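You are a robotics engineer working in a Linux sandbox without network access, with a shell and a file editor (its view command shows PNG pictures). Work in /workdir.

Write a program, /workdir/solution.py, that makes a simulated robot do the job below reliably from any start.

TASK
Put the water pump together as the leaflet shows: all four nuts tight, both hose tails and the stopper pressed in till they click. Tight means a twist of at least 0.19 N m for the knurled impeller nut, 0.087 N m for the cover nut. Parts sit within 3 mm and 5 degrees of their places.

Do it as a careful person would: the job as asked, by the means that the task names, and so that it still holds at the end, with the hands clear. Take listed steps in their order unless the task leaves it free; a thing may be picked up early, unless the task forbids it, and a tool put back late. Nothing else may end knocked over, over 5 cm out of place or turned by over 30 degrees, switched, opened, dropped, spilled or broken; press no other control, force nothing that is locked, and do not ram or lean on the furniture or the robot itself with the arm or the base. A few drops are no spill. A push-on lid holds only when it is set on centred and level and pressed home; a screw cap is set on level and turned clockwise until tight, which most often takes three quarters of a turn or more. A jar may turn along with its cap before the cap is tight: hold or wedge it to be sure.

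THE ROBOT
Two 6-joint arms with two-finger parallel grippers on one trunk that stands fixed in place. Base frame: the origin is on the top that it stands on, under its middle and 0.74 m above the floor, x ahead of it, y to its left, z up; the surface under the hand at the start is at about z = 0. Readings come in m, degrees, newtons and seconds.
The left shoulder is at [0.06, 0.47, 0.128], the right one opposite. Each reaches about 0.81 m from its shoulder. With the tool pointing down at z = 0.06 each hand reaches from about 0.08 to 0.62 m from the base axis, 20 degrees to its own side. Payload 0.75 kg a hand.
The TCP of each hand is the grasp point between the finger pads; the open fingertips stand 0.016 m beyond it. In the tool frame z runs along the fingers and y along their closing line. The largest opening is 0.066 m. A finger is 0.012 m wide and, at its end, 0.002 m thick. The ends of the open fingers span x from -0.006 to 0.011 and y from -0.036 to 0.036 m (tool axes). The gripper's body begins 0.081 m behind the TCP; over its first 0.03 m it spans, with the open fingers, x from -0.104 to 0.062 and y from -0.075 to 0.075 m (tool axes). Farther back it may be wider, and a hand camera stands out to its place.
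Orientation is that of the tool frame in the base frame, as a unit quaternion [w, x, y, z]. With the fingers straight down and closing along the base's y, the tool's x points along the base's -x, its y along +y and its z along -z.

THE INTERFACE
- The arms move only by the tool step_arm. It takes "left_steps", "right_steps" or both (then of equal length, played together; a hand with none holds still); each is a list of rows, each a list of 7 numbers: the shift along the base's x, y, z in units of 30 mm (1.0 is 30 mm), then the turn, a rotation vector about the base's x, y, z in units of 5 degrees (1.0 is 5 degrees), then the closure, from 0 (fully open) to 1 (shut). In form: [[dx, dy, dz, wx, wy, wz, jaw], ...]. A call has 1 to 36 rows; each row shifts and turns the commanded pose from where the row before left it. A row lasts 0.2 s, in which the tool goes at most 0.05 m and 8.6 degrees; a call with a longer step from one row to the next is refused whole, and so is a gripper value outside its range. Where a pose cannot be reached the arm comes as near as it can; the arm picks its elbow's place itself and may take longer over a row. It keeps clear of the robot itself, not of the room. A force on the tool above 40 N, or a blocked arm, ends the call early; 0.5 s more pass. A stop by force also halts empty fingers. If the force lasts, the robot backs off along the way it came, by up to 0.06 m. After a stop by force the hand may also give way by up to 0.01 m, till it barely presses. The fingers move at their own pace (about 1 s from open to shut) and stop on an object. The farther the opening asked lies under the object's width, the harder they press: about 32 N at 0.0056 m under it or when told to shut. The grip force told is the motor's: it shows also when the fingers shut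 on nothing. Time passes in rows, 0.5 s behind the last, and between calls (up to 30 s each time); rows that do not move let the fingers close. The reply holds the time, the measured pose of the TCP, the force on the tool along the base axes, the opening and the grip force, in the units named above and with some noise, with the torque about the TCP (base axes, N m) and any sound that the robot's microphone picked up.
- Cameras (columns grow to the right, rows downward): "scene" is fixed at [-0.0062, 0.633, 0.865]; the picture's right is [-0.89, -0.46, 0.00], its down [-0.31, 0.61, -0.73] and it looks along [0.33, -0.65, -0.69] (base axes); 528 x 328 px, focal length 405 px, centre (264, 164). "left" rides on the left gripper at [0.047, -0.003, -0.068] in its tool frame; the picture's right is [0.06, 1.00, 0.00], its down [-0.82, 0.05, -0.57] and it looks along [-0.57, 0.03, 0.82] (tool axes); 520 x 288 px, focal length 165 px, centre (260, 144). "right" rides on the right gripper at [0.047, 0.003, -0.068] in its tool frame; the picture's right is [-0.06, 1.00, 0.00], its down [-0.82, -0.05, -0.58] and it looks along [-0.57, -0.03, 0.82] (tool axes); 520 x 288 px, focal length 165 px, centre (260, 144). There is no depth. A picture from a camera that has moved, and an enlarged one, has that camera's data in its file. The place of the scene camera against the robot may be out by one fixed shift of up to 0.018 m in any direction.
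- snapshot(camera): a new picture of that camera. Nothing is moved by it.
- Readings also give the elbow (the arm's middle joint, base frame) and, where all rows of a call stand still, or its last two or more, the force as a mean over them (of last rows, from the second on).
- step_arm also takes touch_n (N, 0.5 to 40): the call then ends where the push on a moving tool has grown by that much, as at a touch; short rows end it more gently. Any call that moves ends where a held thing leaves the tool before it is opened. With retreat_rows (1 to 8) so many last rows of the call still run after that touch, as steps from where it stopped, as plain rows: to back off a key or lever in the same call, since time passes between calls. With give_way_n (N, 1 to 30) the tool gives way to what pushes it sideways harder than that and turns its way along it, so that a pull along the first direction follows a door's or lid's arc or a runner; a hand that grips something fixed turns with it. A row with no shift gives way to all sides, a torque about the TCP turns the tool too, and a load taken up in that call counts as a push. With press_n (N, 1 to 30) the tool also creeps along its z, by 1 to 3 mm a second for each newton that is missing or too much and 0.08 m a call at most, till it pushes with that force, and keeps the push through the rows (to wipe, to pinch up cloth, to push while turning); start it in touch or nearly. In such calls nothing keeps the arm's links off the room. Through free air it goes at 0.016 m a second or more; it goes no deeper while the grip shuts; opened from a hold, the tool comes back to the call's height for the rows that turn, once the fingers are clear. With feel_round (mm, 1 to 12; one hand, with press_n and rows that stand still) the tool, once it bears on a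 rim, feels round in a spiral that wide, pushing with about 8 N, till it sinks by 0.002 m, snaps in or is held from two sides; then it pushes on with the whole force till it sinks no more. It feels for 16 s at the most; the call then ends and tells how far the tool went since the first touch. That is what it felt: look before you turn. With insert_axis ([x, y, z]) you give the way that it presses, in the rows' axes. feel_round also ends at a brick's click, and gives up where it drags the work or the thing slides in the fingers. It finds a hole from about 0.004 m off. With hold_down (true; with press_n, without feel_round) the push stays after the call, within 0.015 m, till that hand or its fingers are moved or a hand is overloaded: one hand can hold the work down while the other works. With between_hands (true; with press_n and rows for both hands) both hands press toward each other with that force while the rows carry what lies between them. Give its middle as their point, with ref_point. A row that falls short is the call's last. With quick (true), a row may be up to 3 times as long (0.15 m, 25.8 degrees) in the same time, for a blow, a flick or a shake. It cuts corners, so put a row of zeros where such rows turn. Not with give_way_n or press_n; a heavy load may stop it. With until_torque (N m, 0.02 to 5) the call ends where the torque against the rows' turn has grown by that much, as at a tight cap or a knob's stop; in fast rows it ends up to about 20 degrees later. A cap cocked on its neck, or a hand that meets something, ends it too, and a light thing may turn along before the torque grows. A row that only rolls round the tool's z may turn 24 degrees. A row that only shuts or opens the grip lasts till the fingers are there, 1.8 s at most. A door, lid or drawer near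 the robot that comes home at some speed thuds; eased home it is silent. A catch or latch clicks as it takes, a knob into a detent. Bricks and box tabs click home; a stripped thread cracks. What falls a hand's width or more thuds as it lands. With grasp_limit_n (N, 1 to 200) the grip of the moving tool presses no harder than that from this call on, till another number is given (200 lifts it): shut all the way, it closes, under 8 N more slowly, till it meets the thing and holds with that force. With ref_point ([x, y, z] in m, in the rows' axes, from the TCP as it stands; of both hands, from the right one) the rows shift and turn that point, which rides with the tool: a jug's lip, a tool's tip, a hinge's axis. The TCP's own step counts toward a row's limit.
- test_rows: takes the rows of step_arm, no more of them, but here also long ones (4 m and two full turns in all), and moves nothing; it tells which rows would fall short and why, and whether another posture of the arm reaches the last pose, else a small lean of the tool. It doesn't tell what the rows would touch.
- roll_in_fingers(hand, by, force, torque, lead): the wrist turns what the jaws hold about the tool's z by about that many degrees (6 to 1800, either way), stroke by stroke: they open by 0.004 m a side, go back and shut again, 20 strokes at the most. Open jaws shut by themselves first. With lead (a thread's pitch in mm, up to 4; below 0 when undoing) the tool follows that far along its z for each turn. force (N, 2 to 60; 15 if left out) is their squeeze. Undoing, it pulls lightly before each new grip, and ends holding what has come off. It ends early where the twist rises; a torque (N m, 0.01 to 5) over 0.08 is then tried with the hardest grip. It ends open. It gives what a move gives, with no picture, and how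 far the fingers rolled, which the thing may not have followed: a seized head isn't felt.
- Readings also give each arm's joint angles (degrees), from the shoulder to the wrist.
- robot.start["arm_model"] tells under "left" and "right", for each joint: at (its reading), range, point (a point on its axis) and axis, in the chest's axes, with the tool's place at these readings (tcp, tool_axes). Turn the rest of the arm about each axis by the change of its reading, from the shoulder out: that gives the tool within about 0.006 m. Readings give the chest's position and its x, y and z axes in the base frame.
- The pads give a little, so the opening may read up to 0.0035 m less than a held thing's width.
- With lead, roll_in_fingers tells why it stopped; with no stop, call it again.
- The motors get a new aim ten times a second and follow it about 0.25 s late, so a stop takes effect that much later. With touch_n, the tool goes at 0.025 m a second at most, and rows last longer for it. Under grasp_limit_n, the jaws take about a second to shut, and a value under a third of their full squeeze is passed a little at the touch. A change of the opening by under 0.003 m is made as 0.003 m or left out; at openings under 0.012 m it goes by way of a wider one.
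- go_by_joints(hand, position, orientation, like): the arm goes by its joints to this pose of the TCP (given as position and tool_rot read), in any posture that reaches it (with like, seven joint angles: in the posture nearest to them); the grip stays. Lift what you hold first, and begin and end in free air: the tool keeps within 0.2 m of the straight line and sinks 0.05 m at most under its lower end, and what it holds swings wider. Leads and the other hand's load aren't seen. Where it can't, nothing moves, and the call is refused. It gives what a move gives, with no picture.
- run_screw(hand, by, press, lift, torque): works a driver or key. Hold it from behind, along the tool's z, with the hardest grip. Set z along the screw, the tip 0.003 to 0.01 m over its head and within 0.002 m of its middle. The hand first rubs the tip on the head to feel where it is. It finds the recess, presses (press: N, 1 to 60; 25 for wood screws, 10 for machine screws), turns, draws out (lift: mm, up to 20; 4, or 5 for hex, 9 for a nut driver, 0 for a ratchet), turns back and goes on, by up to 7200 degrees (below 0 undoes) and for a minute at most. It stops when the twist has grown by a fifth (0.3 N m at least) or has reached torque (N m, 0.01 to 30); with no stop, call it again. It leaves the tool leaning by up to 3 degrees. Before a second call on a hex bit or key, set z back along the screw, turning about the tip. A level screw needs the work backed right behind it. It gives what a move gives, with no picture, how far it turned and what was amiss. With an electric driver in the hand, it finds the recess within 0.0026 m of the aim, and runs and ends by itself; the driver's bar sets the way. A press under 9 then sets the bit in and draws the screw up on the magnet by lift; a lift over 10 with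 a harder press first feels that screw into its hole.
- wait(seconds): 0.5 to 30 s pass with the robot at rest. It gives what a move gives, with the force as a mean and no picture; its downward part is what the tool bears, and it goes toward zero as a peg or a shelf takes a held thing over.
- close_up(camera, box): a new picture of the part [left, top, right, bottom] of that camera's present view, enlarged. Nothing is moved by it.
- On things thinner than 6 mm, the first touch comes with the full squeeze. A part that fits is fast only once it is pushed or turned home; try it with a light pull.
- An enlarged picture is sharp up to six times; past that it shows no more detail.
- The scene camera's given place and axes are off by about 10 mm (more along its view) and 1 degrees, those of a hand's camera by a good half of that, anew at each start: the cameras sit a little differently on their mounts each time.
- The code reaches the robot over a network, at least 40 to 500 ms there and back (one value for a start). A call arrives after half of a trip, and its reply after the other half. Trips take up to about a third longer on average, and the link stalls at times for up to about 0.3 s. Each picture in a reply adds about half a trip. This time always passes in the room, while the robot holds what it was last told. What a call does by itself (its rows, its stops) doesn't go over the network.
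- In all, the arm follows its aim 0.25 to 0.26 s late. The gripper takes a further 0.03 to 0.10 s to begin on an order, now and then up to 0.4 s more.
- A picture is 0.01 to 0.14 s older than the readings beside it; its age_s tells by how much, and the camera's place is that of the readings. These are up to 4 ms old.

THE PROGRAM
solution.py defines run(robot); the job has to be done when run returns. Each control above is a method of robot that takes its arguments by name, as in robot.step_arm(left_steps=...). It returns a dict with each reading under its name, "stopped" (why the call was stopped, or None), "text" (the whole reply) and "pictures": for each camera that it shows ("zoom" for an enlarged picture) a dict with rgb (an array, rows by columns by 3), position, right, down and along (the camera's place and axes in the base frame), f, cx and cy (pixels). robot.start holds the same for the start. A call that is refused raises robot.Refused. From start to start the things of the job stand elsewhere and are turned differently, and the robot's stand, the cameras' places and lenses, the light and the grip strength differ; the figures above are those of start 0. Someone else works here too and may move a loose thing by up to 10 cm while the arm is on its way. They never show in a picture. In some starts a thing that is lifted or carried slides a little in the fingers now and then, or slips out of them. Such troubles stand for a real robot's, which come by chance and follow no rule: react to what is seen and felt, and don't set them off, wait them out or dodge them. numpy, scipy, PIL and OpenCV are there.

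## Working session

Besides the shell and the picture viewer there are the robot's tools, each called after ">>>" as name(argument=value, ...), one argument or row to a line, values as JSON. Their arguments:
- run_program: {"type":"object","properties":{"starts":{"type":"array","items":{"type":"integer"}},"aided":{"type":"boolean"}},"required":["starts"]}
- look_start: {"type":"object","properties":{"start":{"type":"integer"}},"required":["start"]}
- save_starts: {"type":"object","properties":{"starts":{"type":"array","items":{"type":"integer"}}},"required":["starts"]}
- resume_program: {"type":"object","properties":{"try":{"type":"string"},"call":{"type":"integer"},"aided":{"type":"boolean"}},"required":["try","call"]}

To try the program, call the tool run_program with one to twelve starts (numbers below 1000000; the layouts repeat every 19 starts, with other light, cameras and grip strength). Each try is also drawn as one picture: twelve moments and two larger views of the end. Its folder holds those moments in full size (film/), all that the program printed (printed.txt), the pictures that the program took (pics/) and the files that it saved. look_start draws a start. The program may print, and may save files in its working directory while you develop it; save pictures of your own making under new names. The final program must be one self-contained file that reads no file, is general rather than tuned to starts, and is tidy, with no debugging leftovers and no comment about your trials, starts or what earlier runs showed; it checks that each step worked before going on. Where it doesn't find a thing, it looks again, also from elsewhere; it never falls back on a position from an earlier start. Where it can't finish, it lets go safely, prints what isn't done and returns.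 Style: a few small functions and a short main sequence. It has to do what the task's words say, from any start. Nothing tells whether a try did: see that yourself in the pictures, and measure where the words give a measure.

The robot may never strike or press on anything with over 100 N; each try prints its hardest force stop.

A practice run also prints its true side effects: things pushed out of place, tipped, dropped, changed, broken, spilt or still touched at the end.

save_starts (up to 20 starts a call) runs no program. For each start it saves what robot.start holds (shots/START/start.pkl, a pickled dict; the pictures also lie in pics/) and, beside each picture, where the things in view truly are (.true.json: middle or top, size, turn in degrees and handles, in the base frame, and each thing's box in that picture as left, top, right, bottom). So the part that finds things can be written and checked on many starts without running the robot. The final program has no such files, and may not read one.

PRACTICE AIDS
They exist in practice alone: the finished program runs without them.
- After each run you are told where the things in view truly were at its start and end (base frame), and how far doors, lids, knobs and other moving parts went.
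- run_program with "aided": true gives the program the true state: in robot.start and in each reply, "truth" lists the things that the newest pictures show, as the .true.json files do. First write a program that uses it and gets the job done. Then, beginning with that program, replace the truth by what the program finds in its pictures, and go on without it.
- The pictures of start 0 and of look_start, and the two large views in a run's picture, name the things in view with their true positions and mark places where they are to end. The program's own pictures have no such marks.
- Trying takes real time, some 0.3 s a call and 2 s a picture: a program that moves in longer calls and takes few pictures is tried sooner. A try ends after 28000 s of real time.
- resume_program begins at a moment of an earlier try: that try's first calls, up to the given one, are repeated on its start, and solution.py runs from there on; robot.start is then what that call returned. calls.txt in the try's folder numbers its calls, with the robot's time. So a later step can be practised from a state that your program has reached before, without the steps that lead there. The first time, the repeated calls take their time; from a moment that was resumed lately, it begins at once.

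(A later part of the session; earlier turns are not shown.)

```bash
cd /workdir && ls && wc src/*.py && cat src/a_geom.py src/c_parts.py
```

```text
dev
pics
runs
shots
solution.py
src
start0
tab.py
  135   649  4905 src/a_geom.py
  252  2232 15289 src/b_fit.py
  155  1562  9491 src/c_parts.py
  219  1312 11289 src/d_arm.py
  100   722  5730 src/e_plan.py
  378  2768 21645 src/f_look.py
  363  2466 18162 src/g_handle.py
   71   251  2492 src/h_main.py
 1673 11962 89003 total
"""Assembles the water pump as its leaflet shows, with two soft arms and their hand cameras."""
from collections import namedtuple
from contextlib import suppress
from functools import cached_property
from itertools import product
from operator import itemgetter

import cv2
import numpy as np
from numpy.lib.stride_tricks import sliding_window_view
from numpy.linalg import inv, norm
from scipy.optimize import least_squares, linear_sum_assignment
from scipy.spatial.distance import cdist
from scipy.spatial.transform import Rotation

MM = 1e-3
UP = np.array([0.0, 0.0, 1.0])
RNG = np.random.default_rng(0)


class Failed(Exception):
    """A step did not work, and may be tried again."""


class HeldUp(Failed):
    """A force ended a move."""


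class GiveUp(Exception):
    """It is of no use, or not safe, to go on."""


# ---------------------------------------------------------------- poses

def pose(at=(0, 0, 0), turn=(0, 0, 0)):
    """4 x 4 pose(s) from a place and a rotation vector in degrees."""
    at, turn = np.broadcast_arrays(np.asarray(at, float), np.asarray(turn, float))
    T = np.zeros(at.shape[:-1] + (4, 4))
    T[..., :3, :3] = Rotation.from_rotvec(turn.reshape(-1, 3), degrees=True).as_matrix().reshape(at.shape + (3,))
    T[..., :3, 3], T[..., 3, 3] = at, 1
    return T


def spin(degrees):
    return pose(turn=np.multiply.outer(degrees, UP))


def rise(height):
    return pose(np.multiply.outer(height, UP))


def carry(T, points):
    return np.asarray(points, float) @ np.swapaxes(T[..., :3, :3], -1, -2) + (T[:3, 3] if T.ndim == 2 else T[:, None, :3, 3])


def gap(A, B):
    """Shift (mm) and turn (degrees) that lead from pose A to pose B, along the base axes."""
    turn = Rotation.from_matrix(B[..., :3, :3] @ np.swapaxes(A[..., :3, :3], -1, -2)).as_rotvec(degrees=True)
    return np.concatenate([(B - A)[..., :3, 3] / MM, turn], -1)


def nudge(T, step):
    """The inverse of gap: T shifted, and turned about its own origin."""
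    step = np.asarray(step, float)
    out = pose(turn=step[..., 3:]) @ T
    out[..., :3, 3] = T[..., :3, 3] + step[..., :3] * MM
    return out


def aligned(T, axis=UP):
    """T turned the shortest way, about its own origin, till its z lies along the axis."""
    normal = np.cross(T[:3, 2], axis)
    return nudge(T, np.r_[0, 0, 0, normal / (norm(normal) + 1e-12) * angle(T[:3, 2], axis)])


def doubt(shift, height, tilt, turn):
    return np.array([shift, shift, height, tilt, tilt, turn], float)


def angle(a, b):
    return np.degrees(np.arctan2(norm(np.cross(a, b), axis=-1), np.sum(a * np.asarray(b), -1)))


def bearing(v):
    return np.degrees(np.arctan2(v[1], v[0]))


def ray(degrees):
    return np.stack([np.cos(np.radians(degrees)), np.sin(np.radians(degrees)), 0 * np.asarray(degrees)], -1)


# ---------------------------------------------------------------- arm kinematics

UPPER_ARM, FOREARM, HAND = 0.3059, 0.3000, 0.1997
WRIST_TO_TOOL = np.array([[0, 0, 1], [0, 1, 0], [-1, 0, 0.0]])
JOINT_LOW = np.array([-165, -85, 15, -165, 8, -168])
JOINT_HIGH = np.array([165, 78, 160, 165, 122, 168])


def forward(q):
    """Elbow, wrist and tool pose, from the shoulder, for rows of six joint angles."""
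    q = np.atleast_2d(q)
    upper = Rotation.from_euler("ZY", q[:, :2], degrees=True)
    fore = Rotation.from_euler("ZY", np.c_[q[:, 0], q[:, 1] + q[:, 2] - 90], degrees=True)
    elbow = upper.apply([0, 0, UPPER_ARM])
    wrist = elbow + fore.apply([FOREARM, 0, 0])
    T = np.tile(np.eye(4), (len(q), 1, 1))
    T[:, :3, :3] = (fore * Rotation.from_euler("XYX", q[:, 3:], degrees=True)).as_matrix() @ WRIST_TO_TOOL
    T[:, :3, 3] = wrist + HAND * T[:, :3, 2]
    return elbow, wrist, T


def backward(T):
    """Joint angles, elbow up, for tool poses seen from the shoulder; out of reach gives a straight elbow."""
    T = T.reshape(-1, 4, 4)
    wrist = T[:, :3, 3] - HAND * T[:, :3, 2]
    d = norm(wrist, axis=1)
    pan = np.arctan2(wrist[:, 1], wrist[:, 0])
    bend = np.arccos(np.clip((d * d - UPPER_ARM ** 2 - FOREARM ** 2) / (2 * UPPER_ARM * FOREARM), -1, 1))
    lift = np.arccos(wrist[:, 2] / d) - np.arctan2(FOREARM * np.sin(bend), UPPER_ARM + FOREARM * np.cos(bend))
    fore = Rotation.from_euler("ZY", np.c_[pan, lift + bend - np.pi / 2]).as_matrix()
    M = np.swapaxes(fore, 1, 2) @ T[:, :3, :3] @ WRIST_TO_TOOL.T
    return np.degrees(np.c_[pan, lift, bend, np.arctan2(M[:, 1, 0], -M[:, 2, 0]),
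                            np.arccos(np.clip(M[:, 0, 0], -1, 1)), np.arctan2(M[:, 0, 1], M[:, 0, 2])])


def joint_room(q):
    """Degrees left to the nearest joint limit."""
    return np.minimum(q - JOINT_LOW, JOINT_HIGH - q).min(-1)


def leaning(heading, lean, roll=0):
    """Tool pointing down, its fingertips swung toward the heading, the camera on the near side if roll is 0."""
    return spin(heading) @ pose(turn=np.multiply.outer(180 - np.asarray(lean), [0, 1, 0])) @ spin(roll)


# ---------------------------------------------------------------- the things of the job

STUDS = ray(np.array([0, 120, 240])) * 49
BOARD_TOP, FLANGE_TOP, FULL_OPENING = 0.012, 0.137, 0.066
PUMP_LEVELS = FLANGE_TOP + np.array([1, 10.4, 31, 53]) * MM     # the two flanges, the studs' tops and the cover's roof

MOTOR = Shape((0, 0, 0, "0 -12 blue, 58 -12 blue, 58 0 blue, 0 0"),
              (0, 0, 0, "5 0 any ~, 5 34.6 metal, 4 34.6 metal ~, 4 46 metal ~, 3 47 metal, 0 47"),
              *[(x, y, 0, "3 0 metal ~, 3 29 metal ~, 2 30 metal, 0 30") for x, y, _ in STUDS])
MOTOR_BODY = Shape((0, 0, 0, "0 -125 any, 56 -125 any, 56 -12 any, 0 -12"))
MOTOR_FOOT = Shape((0, 0, 4, "0 -125 black, 70 -125 black, 70 -113 black, 0 -113"))
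RING = Shape((0, 0, 0, "5.35 0 black, 15 0 black, 15 4.8 black, 13.15 4.8 white, 13.15 9 white, 5.35 9 any, 5.35 0 ~"))
SEAL = Shape((0, 0, 0, "5.3 0 black, 12 0 black, 12 4.5 any, 11 5 any ~, 11 10.8 any ~, 12 10.8 metal, 12 14 pale,"
                       "5.3 14 black, 5.3 0 ~"))
IMPELLER = Shape((0, 0, 0, "5.15 0 brass, 23.65 0 brass, 28.5 0 brass ~, 28.5 8.5 brass, 23.65 8.5 brass, 11 8.5 brass,"
                           "11 14 brass, 5.15 14 any, 5.15 0 ~"))
KNURLED = Shape((0, 0, 0, "4.15 0 metal, 12.8 0 metal, 12.8 11 metal, 4.15 11 any, 4.15 0 ~"))
GASKET = Shape((0, 0, 0, "35.6 0 red, 58 0 red, 58 3 red, 35.6 3 red, 35.6 0 ~"),
               *[(x, y, 0, "3.5 3.01 any ~, 3.4 3.01") for x, y, _ in STUDS])
COVER = Shape((0, 0, 0, "0 0 blue, 58 0 blue, 58 7.4 blue, 34.4 7.4 blue, 34.4 50 blue, 0 50"),
              *[(0, y, 0, "13.5 50 blue, 13.5 67.8 blue, 9.25 67.8 any, 9.25 52 ~") for y in (17.45, -17.45)],
              (24, 0, 0, "7.05 50 blue, 7.05 67.8 blue, 4.1 67.8 any, 4.1 52 ~"),
              *[(x, y, 0, "3.35 7.41 any ~, 3.25 7.41") for x, y, _ in STUDS])
NUT = Shape((0, 0, 6, "0 0 metal, 5.12 0 metal, 5.12 18.3 metal, 0 18.3"), (0, 0, 0, "3.15 -0.01 any, 3.2 -0.01 ~"),
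            (0, 0, 0, "3.2 18.31 any ~, 3.15 18.31"))
STOPPER = Shape((0, 0, 0, "0 0 yellow, 2.85 0 yellow, 4.05 1.5 yellow ~, 4.05 15.9 yellow, 7 15.9 yellow, 7 30 yellow, 0 30"))
STRAINER = Shape((0, 0, 0, "0 28 black, 8.8 28 black ~, 8.8 0 metal, 12.5 0 metal, 12.5 28.9 metal, 9 32 pale, 0 32"))
BLACK_TAIL, ORANGE_TAIL = (
    Shape((0, 0, 0, f"0 0 {p}, 7.9 0 {p}, 9.15 1.5 {p} ~, 9.15 16"), (0, 0, 8, f"0 16 {p}, 12.5 16 {p}, 12.5 26.1 {p}, 0 26.1"),
          (0, 0, 0, f"8.5 26.1 {p}, 7.15 34 {p} ~, 8.5 34 {p}, 7.15 42 {p} ~, 8.5 42 {p}, 7 50 {p}, 4.8 50 any, 0 50"))
    for p in ("black", "orange"))


# A nut's pitch (mm), the grip's height over its seat (mm), the grip to run it down (N) and the twist to read (N m).
Thread = namedtuple("Thread", "pitch height grip twist")


class Thing:
    """A part of the pump. Lengths are in mm, and heights run along its own axis."""
    T = None            # its pose, once that is known
    mounted = False     # whether it is on the pump
    score = 0           # how sure its picture was
    tilts = (0, 90)     # how its axis may stand when it is laid down
    fallen = False      # after a mishap, it may lie any way up and on other things
    period = 15         # turned by this angle, it is the same
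    two_ended = False   # either end may be up
    reach = 0           # how far from its axis it is gripped
    force = 200         # the hardest grip (N)
    lean = 30           # how far the hand may lean from its axis to put it on
    stretch = 0.7       # up to how far from a shoulder (m) it is easily borne
    landmark = None     # what shows where its base is, if that is hidden
    bite = 2.5          # sunk this far, it is surely on
    let_go = 0          # the height over its seat at which the fingers open
    top = None          # the height of the face to press on, and the opening for that
    tight_fit = False   # it has to be pressed home
    push = 33           # the force (N, as read) at which pressing ends if nothing clicks
    thread = None       # if it is a nut
    slack = 2.0         # how far over its seat it may seem to stand in the end

    def __init__(self, name, shape, base=None, seat=(0, 0, 0), entry=0, width=0, heights=(), **facts):
        """Its seat is a place on its base; at the entry height over that, it first meets its shaft, stud or socket."""
        self.name, self.shape, self.base, self.seat = name, shape, base, pose(np.multiply(seat, MM))
        self.entry, self.width, self.heights = entry, width * MM, heights
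        vars(self).update(facts)
        self.spins = spin(np.arange(0, 360, self.period))

    @property
    def middle(self):
        return carry(self.T, self.shape.middle)

    @property
    def place(self):
        return self.base.T @ self.seat

    @property
    def height(self):
        return gap(self.place, self.T)[2]

    def lose(self):
        self.T, self.score, self.fallen = None, 0, True
        if self.shape is IMPELLER:
            self.tilts = Thing.tilts    # it is turned over by way of its rim

    def symmetries(self):
        flip = rise(2 * self.shape.middle[2]) @ pose(turn=[180, 0, 0])
        return np.concatenate([self.spins, self.spins @ flip]) if self.two_ended else self.spins

    def grips(self, slew=0):
        """Poses of the hand in the part's frame, and a cost for each. A deep grip is best; one by the ends is for need.

        With a slew, the fingers come at the part askew and straighten it as they shut."""
        turns, flips = (range(0, self.period, 15), (0, 180)) if self.reach else (range(0, self.period, 180), [0])
        leans = range(-135, 136, 15) if self.period <= 15 else range(-45, 46, 15)
        turn, lean, height, depth, flip = np.array(list(product(turns, leans, self.heights, (4, 2, 0), flips)), float).T
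        place = pose(np.c_[0 * turn, 0 * turn + self.reach, height] * MM, [slew, 0, 0])
        grips = spin(turn) @ place @ leaning(0, lean, flip) @ rise(depth * MM)
        cost = (4 - depth) / 2 + np.abs(height - self.heights[0]) / 3
        if 90 not in self.tilts:
            return grips, cost
        return np.r_[grips, pose(self.shape.middle, [90 + slew / 2, 0, 0]) @ rise(np.array([3, 1.5, 0]) * MM)], np.r_[cost, 2, 3, 4]

    def span(self, grips):
        """The part's width between the fingers in these grips."""
        return np.where(np.abs(grips[..., 2, 1]) > 0.7, 2 * self.shape.middle[2], self.width)


def pump_parts(motor):
    """The parts in the leaflet's order."""
    cover = Thing("cover", COVER, motor, (0, 0, 3), 27, 62, [57.5, 60], tilts=[0], period=360, stretch=0.51, top=(67.8, 10))
    return [Thing("ceramic ring", RING, motor, (0, 0, 0), 47, 30, [5.5, 7, 2], top=(9, 14)),
            Thing("shaft seal", SEAL, motor, (0, 0, 9), 38, 24, [7, 9], top=(14, 14), tight_fit=True),
            Thing("impeller", IMPELLER, motor, (0, 0, 23), 24, 57, [5.5, 7], tilts=[0], top=(14, 13)),
            Thing("impeller nut", KNURLED, motor, (0, 0, 37), 10, 26, [6, 8], two_ended=True, bite=0.7, let_go=8,
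                  thread=Thread(1.25, 5, 16, 0.31), slack=1.6),
            Thing("gasket", GASKET, motor, (0, 0, 0), 30, 22.4, [1.2], tilts=[0], period=120, reach=46.8, force=15, let_go=25.5,
                  slack=30),
            cover,
            *[Thing(f"cover nut {i + 1}", NUT, motor, stud + 10.4 * UP, 19.6, 11.5, [11, 13], tilts=(90, 0), two_ended=True,
                    landmark=cover, lean=65, let_go=6, thread=Thread(1, 16, 200, 0.18), slack=0.9) for i, stud in enumerate(STUDS)],
            Thing("stopper", STOPPER, cover, (24, 0, 51.9), 15.9, 14, [23, 25], tilts=(90, 180), lean=65, let_go=5,
                  top=(30, 6), tight_fit=True, push=38),
            *[Thing(f"{colour} hose tail", shape, cover, (0, y, 51.8), 16, 26, [21], tilts=(90, 0), lean=65, let_go=5,
                    top=(26.1, 19.5), tight_fit=True, push=38)
              for colour, shape, y in (("black", BLACK_TAIL, 17.45), ("orange", ORANGE_TAIL, -17.45))],
            Thing("strainer", STRAINER, cover, (0, 17.45, 77.9), 24, 25, [21, 17], lean=65, top=(32, 8))]


def finger_edges(width):
    """The edges of both fingers that their own camera sees against the table."""
    lines = []
    for side in (-1, 1):
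        y = width / MM / 2
        lines += [[(4.9 + 0.207 * d, side * (y + 1.75 + 0.438 * d), -d) for d in (1, 22)],
                  [(-4.9 - 0.355 * d, side * (y - 0.07 + 0.1 * d), -d) for d in (1, 22)],
                  [(x, side * y, 0) for x in (-4.2, 4.2)]]
    return Shape(lines=lines)


def finger_planes(width):
    """Each finger, a little enlarged, as the planes that bound it (inside is negative)."""
    return [np.array([[0, 0, 1, -0.8 * MM], [1, 0, 0.21, -5.7 * MM], [-1, 0, 0.36, -5.7 * MM],
                      [0, -side, -0.1, width / 2 - 0.8 * MM], [0, side, 0.45, -width / 2 - 2.6 * MM]])
            for side in (-1, 1)]


def hand_points(width):
    """Points on the hand, each with the room (last column) that it needs round it."""
    fingers = [(x * (4.9 + (0.207 if x > 0 else 0.355) * d), side * (width / MM / 2 + y), -d, d / 12)
               for d in (0, 5, 10, 16, 23, 31, 40, 55, 75) for x in (-1, 0, 1) for side in (-1, 1)
               for y in (0.1 * d, 1.75 + 0.44 * d)]
    body = product((-38, 0, 30), (-75, -38, 0, 38, 75), (-97, -130), [10])
    bracket = product((-68, -97), (-25, 25), (-106, -150), [10])
    camera = product([60], (-22, 22), (-79, -105), [10])
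    return np.array([*fingers, *body, *bracket, *camera, (0, 0, -180, 45)]) * MM
```

```bash
cd /workdir && cat src/d_arm.py src/e_plan.py
```

```text
# ---------------------------------------------------------------- one arm

SAG = np.array([0, -2.1, -0.4, 0, 0, 0])
FRICTION = np.array([0.08, 1.3, 0.58, 0.1, 0.15, 0.1])
TIP = np.array([2.5, 0, 16, 0, 0, 0])


class Arm:
    """One arm. The hand's frame lies between the fingertips; the trim makes up for what the motors misread."""

    def __init__(self, robot, side):
        self.robot, self.side, start = robot, side, robot.start
        self.shoulder = np.add(start["chest position"], start["arm_model"][side]["point"][1])
        self.read(start)
        picture = start["pictures"][side]
        self.mount = inv(self.tool) @ self.camera_pose(picture)
        self.focal, self.frame = picture["f"], np.array(picture["rgb"].shape[1::-1])
        self.command, self.aim, self.bias, self.way = self.q, self.q, np.zeros(6), np.zeros(6)
        self.trim, self.lens, self.other, self.jaw, self.adrift, self.clicks = np.zeros(14), None, None, 0.0, True, 0
        self.held, self.hold, self.source, self.sightings = None, None, None, []

    def read(self, reply):
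        self.reply, self.width = reply, reply[self.side + "_width"]
        w, x, y, z = reply[self.side + "_tool_rot"]
        self.tool = pose(reply[self.side + "_position"], Rotation.from_quat([x, y, z, w]).as_rotvec(degrees=True))
        self.q = backward(pose(-self.shoulder) @ self.tool)[0]

    @staticmethod
    def camera_pose(picture):
        axes = np.c_[picture["right"], picture["down"], picture["along"]]
        return pose(picture["position"], Rotation.from_matrix(axes).as_rotvec(degrees=True))

    def frames(self, trim):
        return pose(self.shoulder + trim[11:] * MM), nudge(np.eye(4), TIP + trim[5:11]), np.r_[trim[:5], 0]

    def hands(self, q, trim=None):
        """True poses of the hand at rows of joint readings."""
        base, tip, offset = self.frames(self.trim if trim is None else trim)
        return base @ forward(q + offset)[2] @ tip

    def joints(self, T):
        """Joint readings at which the hand truly has these poses."""
        base, tip, offset = self.frames(self.trim)
        return backward(inv(base) @ T @ inv(tip)) - offset

    def reach(self, T):
        """Joint readings for one pose; where that is too far off, with the hand leant outward as little as need be."""
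        hinge = np.cross(ray(bearing(T[:3, 3] - self.shoulder)), UP)
        q = self.joints(nudge(T, np.outer(np.arange(0, 25, 0.25), np.r_[0, 0, 0, hinge])))
        return q[np.argmax(q[:, 2] > JOINT_LOW[2])]

    @property
    def hand(self):
        return self.hands(self.q)[0]

    @property
    def holding(self):
        return bool(self.held) and abs(self.width - self.held.span(inv(self.hold)) + 0.0015) < 0.004

    def nearest(self, poses):
        return poses[np.abs(self.joints(poses) - self.q).sum(1).argmin()]

    def rows(self, commands):
        """Joint commands as rows, split where a row would be too long."""
        rows = []
        for q in commands:
            step = gap(*forward([self.command, q])[2])
            only_roll = np.abs(q - self.command)[:5].max() < 1e-6
            count = int(max(norm(step[:3]) / 42, norm(step[3:]) / (22 if only_roll else 7.8))) + 1
            T, self.command = forward(np.linspace(self.command, q, count + 1))[2], q
            rows += [[*row, self.jaw] for row in (gap(T[:-1], T[1:]) / [30, 30, 30, 5, 5, 5]).tolist()]
        return rows

    def jaw_row(self, width):
        self.jaw = float(np.clip(1 - width / FULL_OPENING, 0, 1))
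        return [[0.0] * 6 + [self.jaw]]

    def play(self, rows, **options):
        for i in range(0, len(rows), 36):
            self.read(self.robot.step_arm(**{self.side + "_steps": rows[i:i + 36]}, **options))
            self.clicks += any(sound in str(self.reply.get("heard")) for sound in ("click", "snap"))
            if self.reply["stopped"] or "out of reach" in self.reply["text"]:
                for arm in (self, self.other):
                    arm.read(self.reply)
                    arm.aim, arm.bias, arm.way, arm.adrift = arm.q, np.zeros(6), np.zeros(6), True
                    arm.command = arm.lead(arm.q)
                if any(word in str(self.reply["stopped"]) for word in ("force", "blocked")):
                    raise HeldUp(f"the {self.side} arm was held up")
                raise Failed(f"the {self.side} hand lost its hold or fell short")

    def anchor(self):
        """Rows only tell steps; this sets the commanded pose itself, so that it is known. Needs free air."""
        T = pose(self.shoulder) @ forward(self.command)[2][0]
        x, y, z, w = Rotation.from_matrix(T[:3, :3]).as_quat().tolist()
        with suppress(self.robot.Refused):
            self.read(self.robot.go_by_joints(hand=self.side, position=T[:3, 3].tolist(), orientation=[w, x, y, z],
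                                              like=list(self.reply[self.side + "_joint angles"])))
            self.adrift = False

    def lead(self, q):
        """The command that brings the joints to q against gravity, and against friction the way they move."""
        elbow, wrist, T = forward(q)
        lever = np.hypot(*(0.4 * elbow + 0.6 * wrist + 0.6 * T[:, :3, 3])[0, :2])
        return q + self.bias + SAG * [1, lever, 1, 1, 1, 1] + self.way * FRICTION * [1, lever + 0.3, 1, 1, 1, 1]

    def drive(self, path, settle=False):
        """Leads the joints along the path. Settling takes the push against friction off again, so that they hold still."""
        commands, turned = [], self.aim
        for q in path:
            moved = np.abs(q - turned) > 0.08
            self.way, turned = np.where(moved, np.sign(q - turned), self.way), np.where(moved, q, turned)
            commands.append(self.lead(q))
        self.aim = path[-1]
        if settle:
            self.way = np.zeros(6)
            commands += [commands[-1]] * 2 + [self.lead(self.aim)] * 2
        self.play(self.rows(commands))

    def line(self, start, end, pace):
        """The joint path that takes the hand straight from one pose to another by at most so many mm a row."""
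        step = gap(start, end)
        count = int(max(norm(step[:3]), 3 * norm(step[3:])) / pace) + 1
        path = np.array([self.reach(nudge(start, step * (i + 1) / count)) for i in range(count)])
        if joint_room(path).min() < -3 or np.abs(np.diff([*self.joints(start), *path], axis=0)).max() > 40:
            raise Failed(f"the {self.side} arm does not reach")
        return list(path)

    def glide(self, T, pace=4):
        """Moves the hand straight to pose T; gives what is left of the way."""
        self.drive(self.line(self.hands(self.aim)[0], T, pace))
        return gap(self.hand, T)

    def rates(self, point):
        """How a point that rides with the hand moves for a degree of each joint."""
        at, *moved = self.hands(self.q + np.r_[[np.zeros(6)], np.eye(6) * 0.1]) @ point
        return gap(at, np.array(moved)) * 10

    def arrive(self, T, point=np.eye(4), within=1.0, depth=1.0):
        """Glides to pose T, till a point that rides with the hand is in its place.

        The joints stick and slip in small moves, so a miss is mended by a new run-up. The shoulder and the pan may
        not move at all; half of their error is left to the other joints."""
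        back, weight = gap(T, self.hands(self.aim)[0])[:3], np.array([1, 1, 1, 0.05, 0.05, 0.5])
        back = pose(back / norm(back) * 0.012) @ T
        self.drive(self.line(self.hands(self.aim)[0], T, 3), settle=True)
        for tries in range(24):
            miss, rates = gap(self.hand @ point, T @ point), self.rates(point)
            aside = norm((miss - rates[1] * miss[2] / rates[1, 2])[:2])
            if aside < within + 0.025 * tries and abs(miss[2]) < depth + 0.08 * tries:
                return
            if tries > 7 and norm(miss[:3]) > 7:
                break
            outer = np.linalg.lstsq((rates[2:] * weight).T, miss * weight)[0]
            self.bias = np.clip(self.bias + (self.aim - self.q + np.r_[0, 0, outer]) / min(2.5 + tries, 6), -1.5, 1.5)
            self.drive(self.line(T, back, 6) + self.line(back, T, 3), settle=True)
        if norm(gap(self.hand @ point, T @ point)[:3]) > 3.5:
            raise Failed(f"the {self.side} hand does not get to its place")

    def sink(self, depth):
        """Lowers the hand by so many mm with the shoulder alone, so that no other joint slips."""
        step = np.eye(6)[1] * depth / -self.rates(np.eye(4))[1, 2]
        self.drive(self.aim + np.outer([0.25, 0.5, 0.75, 1], step))

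    def relax(self):
        """Commands the joints to where they are, so that the hand does not push."""
        self.aim, self.bias, self.way = self.q, np.zeros(6), np.zeros(6)
        self.play(self.rows([self.lead(self.q)]))

    def level_rows(self):
        """A row in which the shoulder works the hand back to the height of its aim, from where the work has drawn it."""
        error = np.eye(6)[1] * gap(self.hand, self.hands(self.aim)[0])[2] / self.rates(np.eye(4))[1, 2]
        self.bias = np.clip(self.bias + 0.3 * error, -1.5, 1.5)
        return self.rows([self.lead(self.aim) + np.clip(2.5 * error, -1, 1.5)])

    def roll_rows(self, degrees):
        """Rows that turn the last joint alone."""
        self.aim = self.aim + np.eye(6)[5] * degrees
        return self.rows([self.command + np.eye(6)[5] * degrees] * 2)

    def open(self, width):
        self.play(self.jaw_row(width))

    def shut(self, force):
        self.play(self.jaw_row(0) * 2, grasp_limit_n=force)

    @property
    def force(self):
        return np.array(self.reply[self.side + "_force"])

    @property
    def twist(self):
        return -np.dot(self.reply[self.side + "_torque"], self.tool[:3, 2])

    def view(self, point, radius):
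        """An enlarged picture of the ball round a point of the room."""
        seen = carry(inv(self.hand @ self.lens), point)
        size, depth = self.frame, max(seen[2], 0.02)
        half = size / size[1] * np.clip(self.focal * radius * norm(seen) / depth ** 2, 24, size[1] / 2)
        centre = np.clip(self.focal * seen[:2] / depth + size / 2, half, size - half)
        box = np.clip(np.round([*centre - half, *centre + half]), 0, [*size, *size]).astype(int).tolist()
        picture = self.robot.close_up(camera=self.side, box=box)["pictures"]["zoom"]
        self.q = backward(pose(-self.shoulder) @ self.camera_pose(picture) @ inv(self.mount))[0]
        view = View(picture, self.hand @ self.lens, [planes @ inv(self.hand) for planes in finger_planes(self.width)])
        view.q = self.q
        return view

    def learn_lens(self):
        """Finds how the camera sits against the fingers, from a wide and a close picture of them."""
        self.lens = inv(nudge(np.eye(4), TIP)) @ self.mount
        for width, radius, tries in ((0.03, 0.042, 400), (FULL_OPENING, 0.033, 10)):
            self.play(self.jaw_row(width) * 3)
            view = self.view(self.hand[:3, 3], radius)
            view.T, view.fingers = self.lens, []
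            T, share = best_fit([view], finger_edges(self.width), np.eye(4), doubt(10, 10, 0.35, 0.35), tries, reaches=WIDE)
            self.lens = inv(T) @ self.lens
        if share < 0.6:
            raise Failed(f"the {self.side} camera does not show its fingers")


# ---------------------------------------------------------------- the bench, and ways through it

TRUNK = Shape((0, 0, 0, "0 0 any, 68 0 any, 68 70 any, 35 70 any, 35 900 any, 0 900"))
ARM_BASE = Shape((0, 0, 0, "0 0 any, 108 0 any, 108 25 any, 75 25 any, 75 220 any, 0 220"))
MOTOR_BOXES = [((0, 0, -0.119), (0.07, 0.07, 0.006)), ((-0.055, 0, -0.06), (0.025, 0.035, 0.03))]


def box_distance(points, T, middle, half):
    return (np.abs(carry(inv(T), points) - middle) - half).max(1)


class Bench:
    """All that is known of the work place. Boxes are (pose, middle, half size), balls (x, y, z, radius)."""

    def __init__(self, robot):
        self.arms, self.motor = [Arm(robot, side) for side in ("left", "right")], Thing("motor", MOTOR, mounted=True, period=360)
        self.arms[0].other, self.arms[1].other = self.arms[::-1]
        self.things, self.site, self.bumps = pump_parts(self.motor), np.eye(4), 0
        self.board, self.leaflet, self.balls, self.ground = None, None, np.zeros((0, 4)), np.zeros((0, 3))

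    def solids(self, skip=()):
        skip = [*skip, *[arm.held for arm in self.arms]]
        body = [] if self.motor.T is None else [(MOTOR_BODY, self.motor.T)]
        return body + [(t.shape, t.T) for t in [self.motor, *self.things] if t.T is not None and t not in skip]

    def clearance(self, points, skip=()):
        """How far points are from all that stands on the table."""
        d, boxes = np.full(len(points), 0.07), [self.leaflet] if self.leaflet else []
        if self.motor.T is not None:
            boxes += [(self.motor.T, *box) for box in MOTOR_BOXES]
        for shape, T in self.solids(skip) + [(TRUNK, np.eye(4))] + [(ARM_BASE, pose(a.shoulder * [1, 1, 0])) for a in self.arms]:
            near = np.flatnonzero(((points - carry(T, shape.middle)) ** 2).sum(1) < (shape.radius + 0.06) ** 2)
            d[near] = np.minimum(d[near], shape.distance(carry(inv(T), points[near])))
        low = np.flatnonzero(points[:, 2] < 0.08)
        d[low] = np.minimum(d[low], (cdist(points[low], self.balls[:, :3]) - self.balls[:, 3]).min(1, initial=1))
        return np.min([d] + [box_distance(points, *box) for box in boxes], 0)

    def floor(self, points):
        """How far points are from the table and the board."""
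        return np.minimum(points[:, 2], box_distance(points, *self.board) if self.board else points[:, 2] - BOARD_TOP)

    def room(self, arm, T, width, skip=(), load=False):
        """The least clearance (m) of hand, forearm and load at each pose of the hand."""
        T, points = T.reshape(-1, 4, 4), hand_points(width)
        if load and arm.held:
            outline = carry(arm.hold, arm.held.shape.fixed[0][::5])
            points = np.r_[points, np.c_[outline, np.zeros(len(outline))]]
        elbow, wrist, _ = forward(arm.joints(T))
        links = arm.shoulder + np.stack([wrist + (elbow - wrist) * u for u in (0, 0.2, 0.4)], 1)
        world = np.concatenate([carry(T, points[:, :3]), links], 1).reshape(-1, 3)
        d = np.minimum(self.clearance(world, skip), self.floor(world))
        return (d.reshape(len(T), -1) - np.r_[points[:, 3], [0.035] * 3]).min(1)

    def merit(self, arm, T, width, skip=()):
        """Rates poses of the hand by their clearance and joint room; at -inf they are unfit."""
        shape, T = T.shape[:-2], T.reshape(-1, 4, 4)
        slack, room = joint_room(arm.joints(T)), np.zeros(len(T))
        for some in np.array_split(np.flatnonzero(slack > 2), len(T) // 400 + 1):
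            if len(some):
                room[some] = self.room(arm, T[some], width, skip) / MM
        return np.where(room > 0.6, -2 / np.maximum(room, 0.1) - 12 / np.maximum(slack, 1), -np.inf).reshape(shape)

    def path(self, arm, corners):
        """The joint path through these corners in steps of a row, or None if it passes too near something."""
        path, pace = [corners[0]], 0.55 if arm.held else 1
        for a, b in zip(corners, corners[1:]):
            step = gap(*arm.hands(np.array([a, b])))
            path += list(np.linspace(a, b, int(max(norm(step[:3]) / 26, np.abs(b - a).max() / 6) / pace) + 2)[1:])
        T = arm.hands(np.array(path))
        room = self.room(arm, T, arm.width, load=True)
        from_ends = [room[i] + 0.25 * norm(T[:, :3, 3] - T[i, :3, 3], axis=1) for i in (0, -1)]
        return np.array(path[1:]) if np.all(room > np.min(from_ends, 0).clip(max=0.025) - 0.004) else None

    def travel(self, arm, q):
        """Takes the arm to these joint angles, by raised corners where the straight way is not free."""
        routes = [[arm.aim, q]]
        for spread in np.linspace(2, 18, 300):
            swing = RNG.normal(size=(2, 6)) * [1, 0, 1, 0, 1, 0] * spread - RNG.uniform(0, 2.5, (2, 1)) * spread * np.eye(6)[1]
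            routes.append([arm.aim, *np.clip([arm.aim, q] + swing, JOINT_LOW, JOINT_HIGH), q])
        path = next((path for route in routes if (path := self.path(arm, route)) is not None), None)
        if path is None:
            raise Failed(f"there is no free way for the {arm.side} arm")
        arm.bias = np.zeros(6)
        try:
            arm.drive(path)
        except HeldUp as trouble:
            self.bumps += 1
            raise (Failed if self.bumps < 6 else GiveUp)(trouble)
        if arm.adrift or np.any(np.abs(arm.aim - arm.q) > [0.6, 1.5, 1.5, 0.6, 0.8, 0.6]):
            arm.anchor()

    def park(self, arm):
        self.travel(arm, np.array([np.copysign(12, arm.shoulder[1]), -22, 92, 0, 95, 0]))

    def go(self, arm, T):
        """Takes this hand to pose T, and the other one out of its way."""
        if arm.other.q[0] * np.sign(arm.other.shoulder[1]) < 8:
            self.park(arm.other)
        self.travel(arm, arm.reach(T))
```

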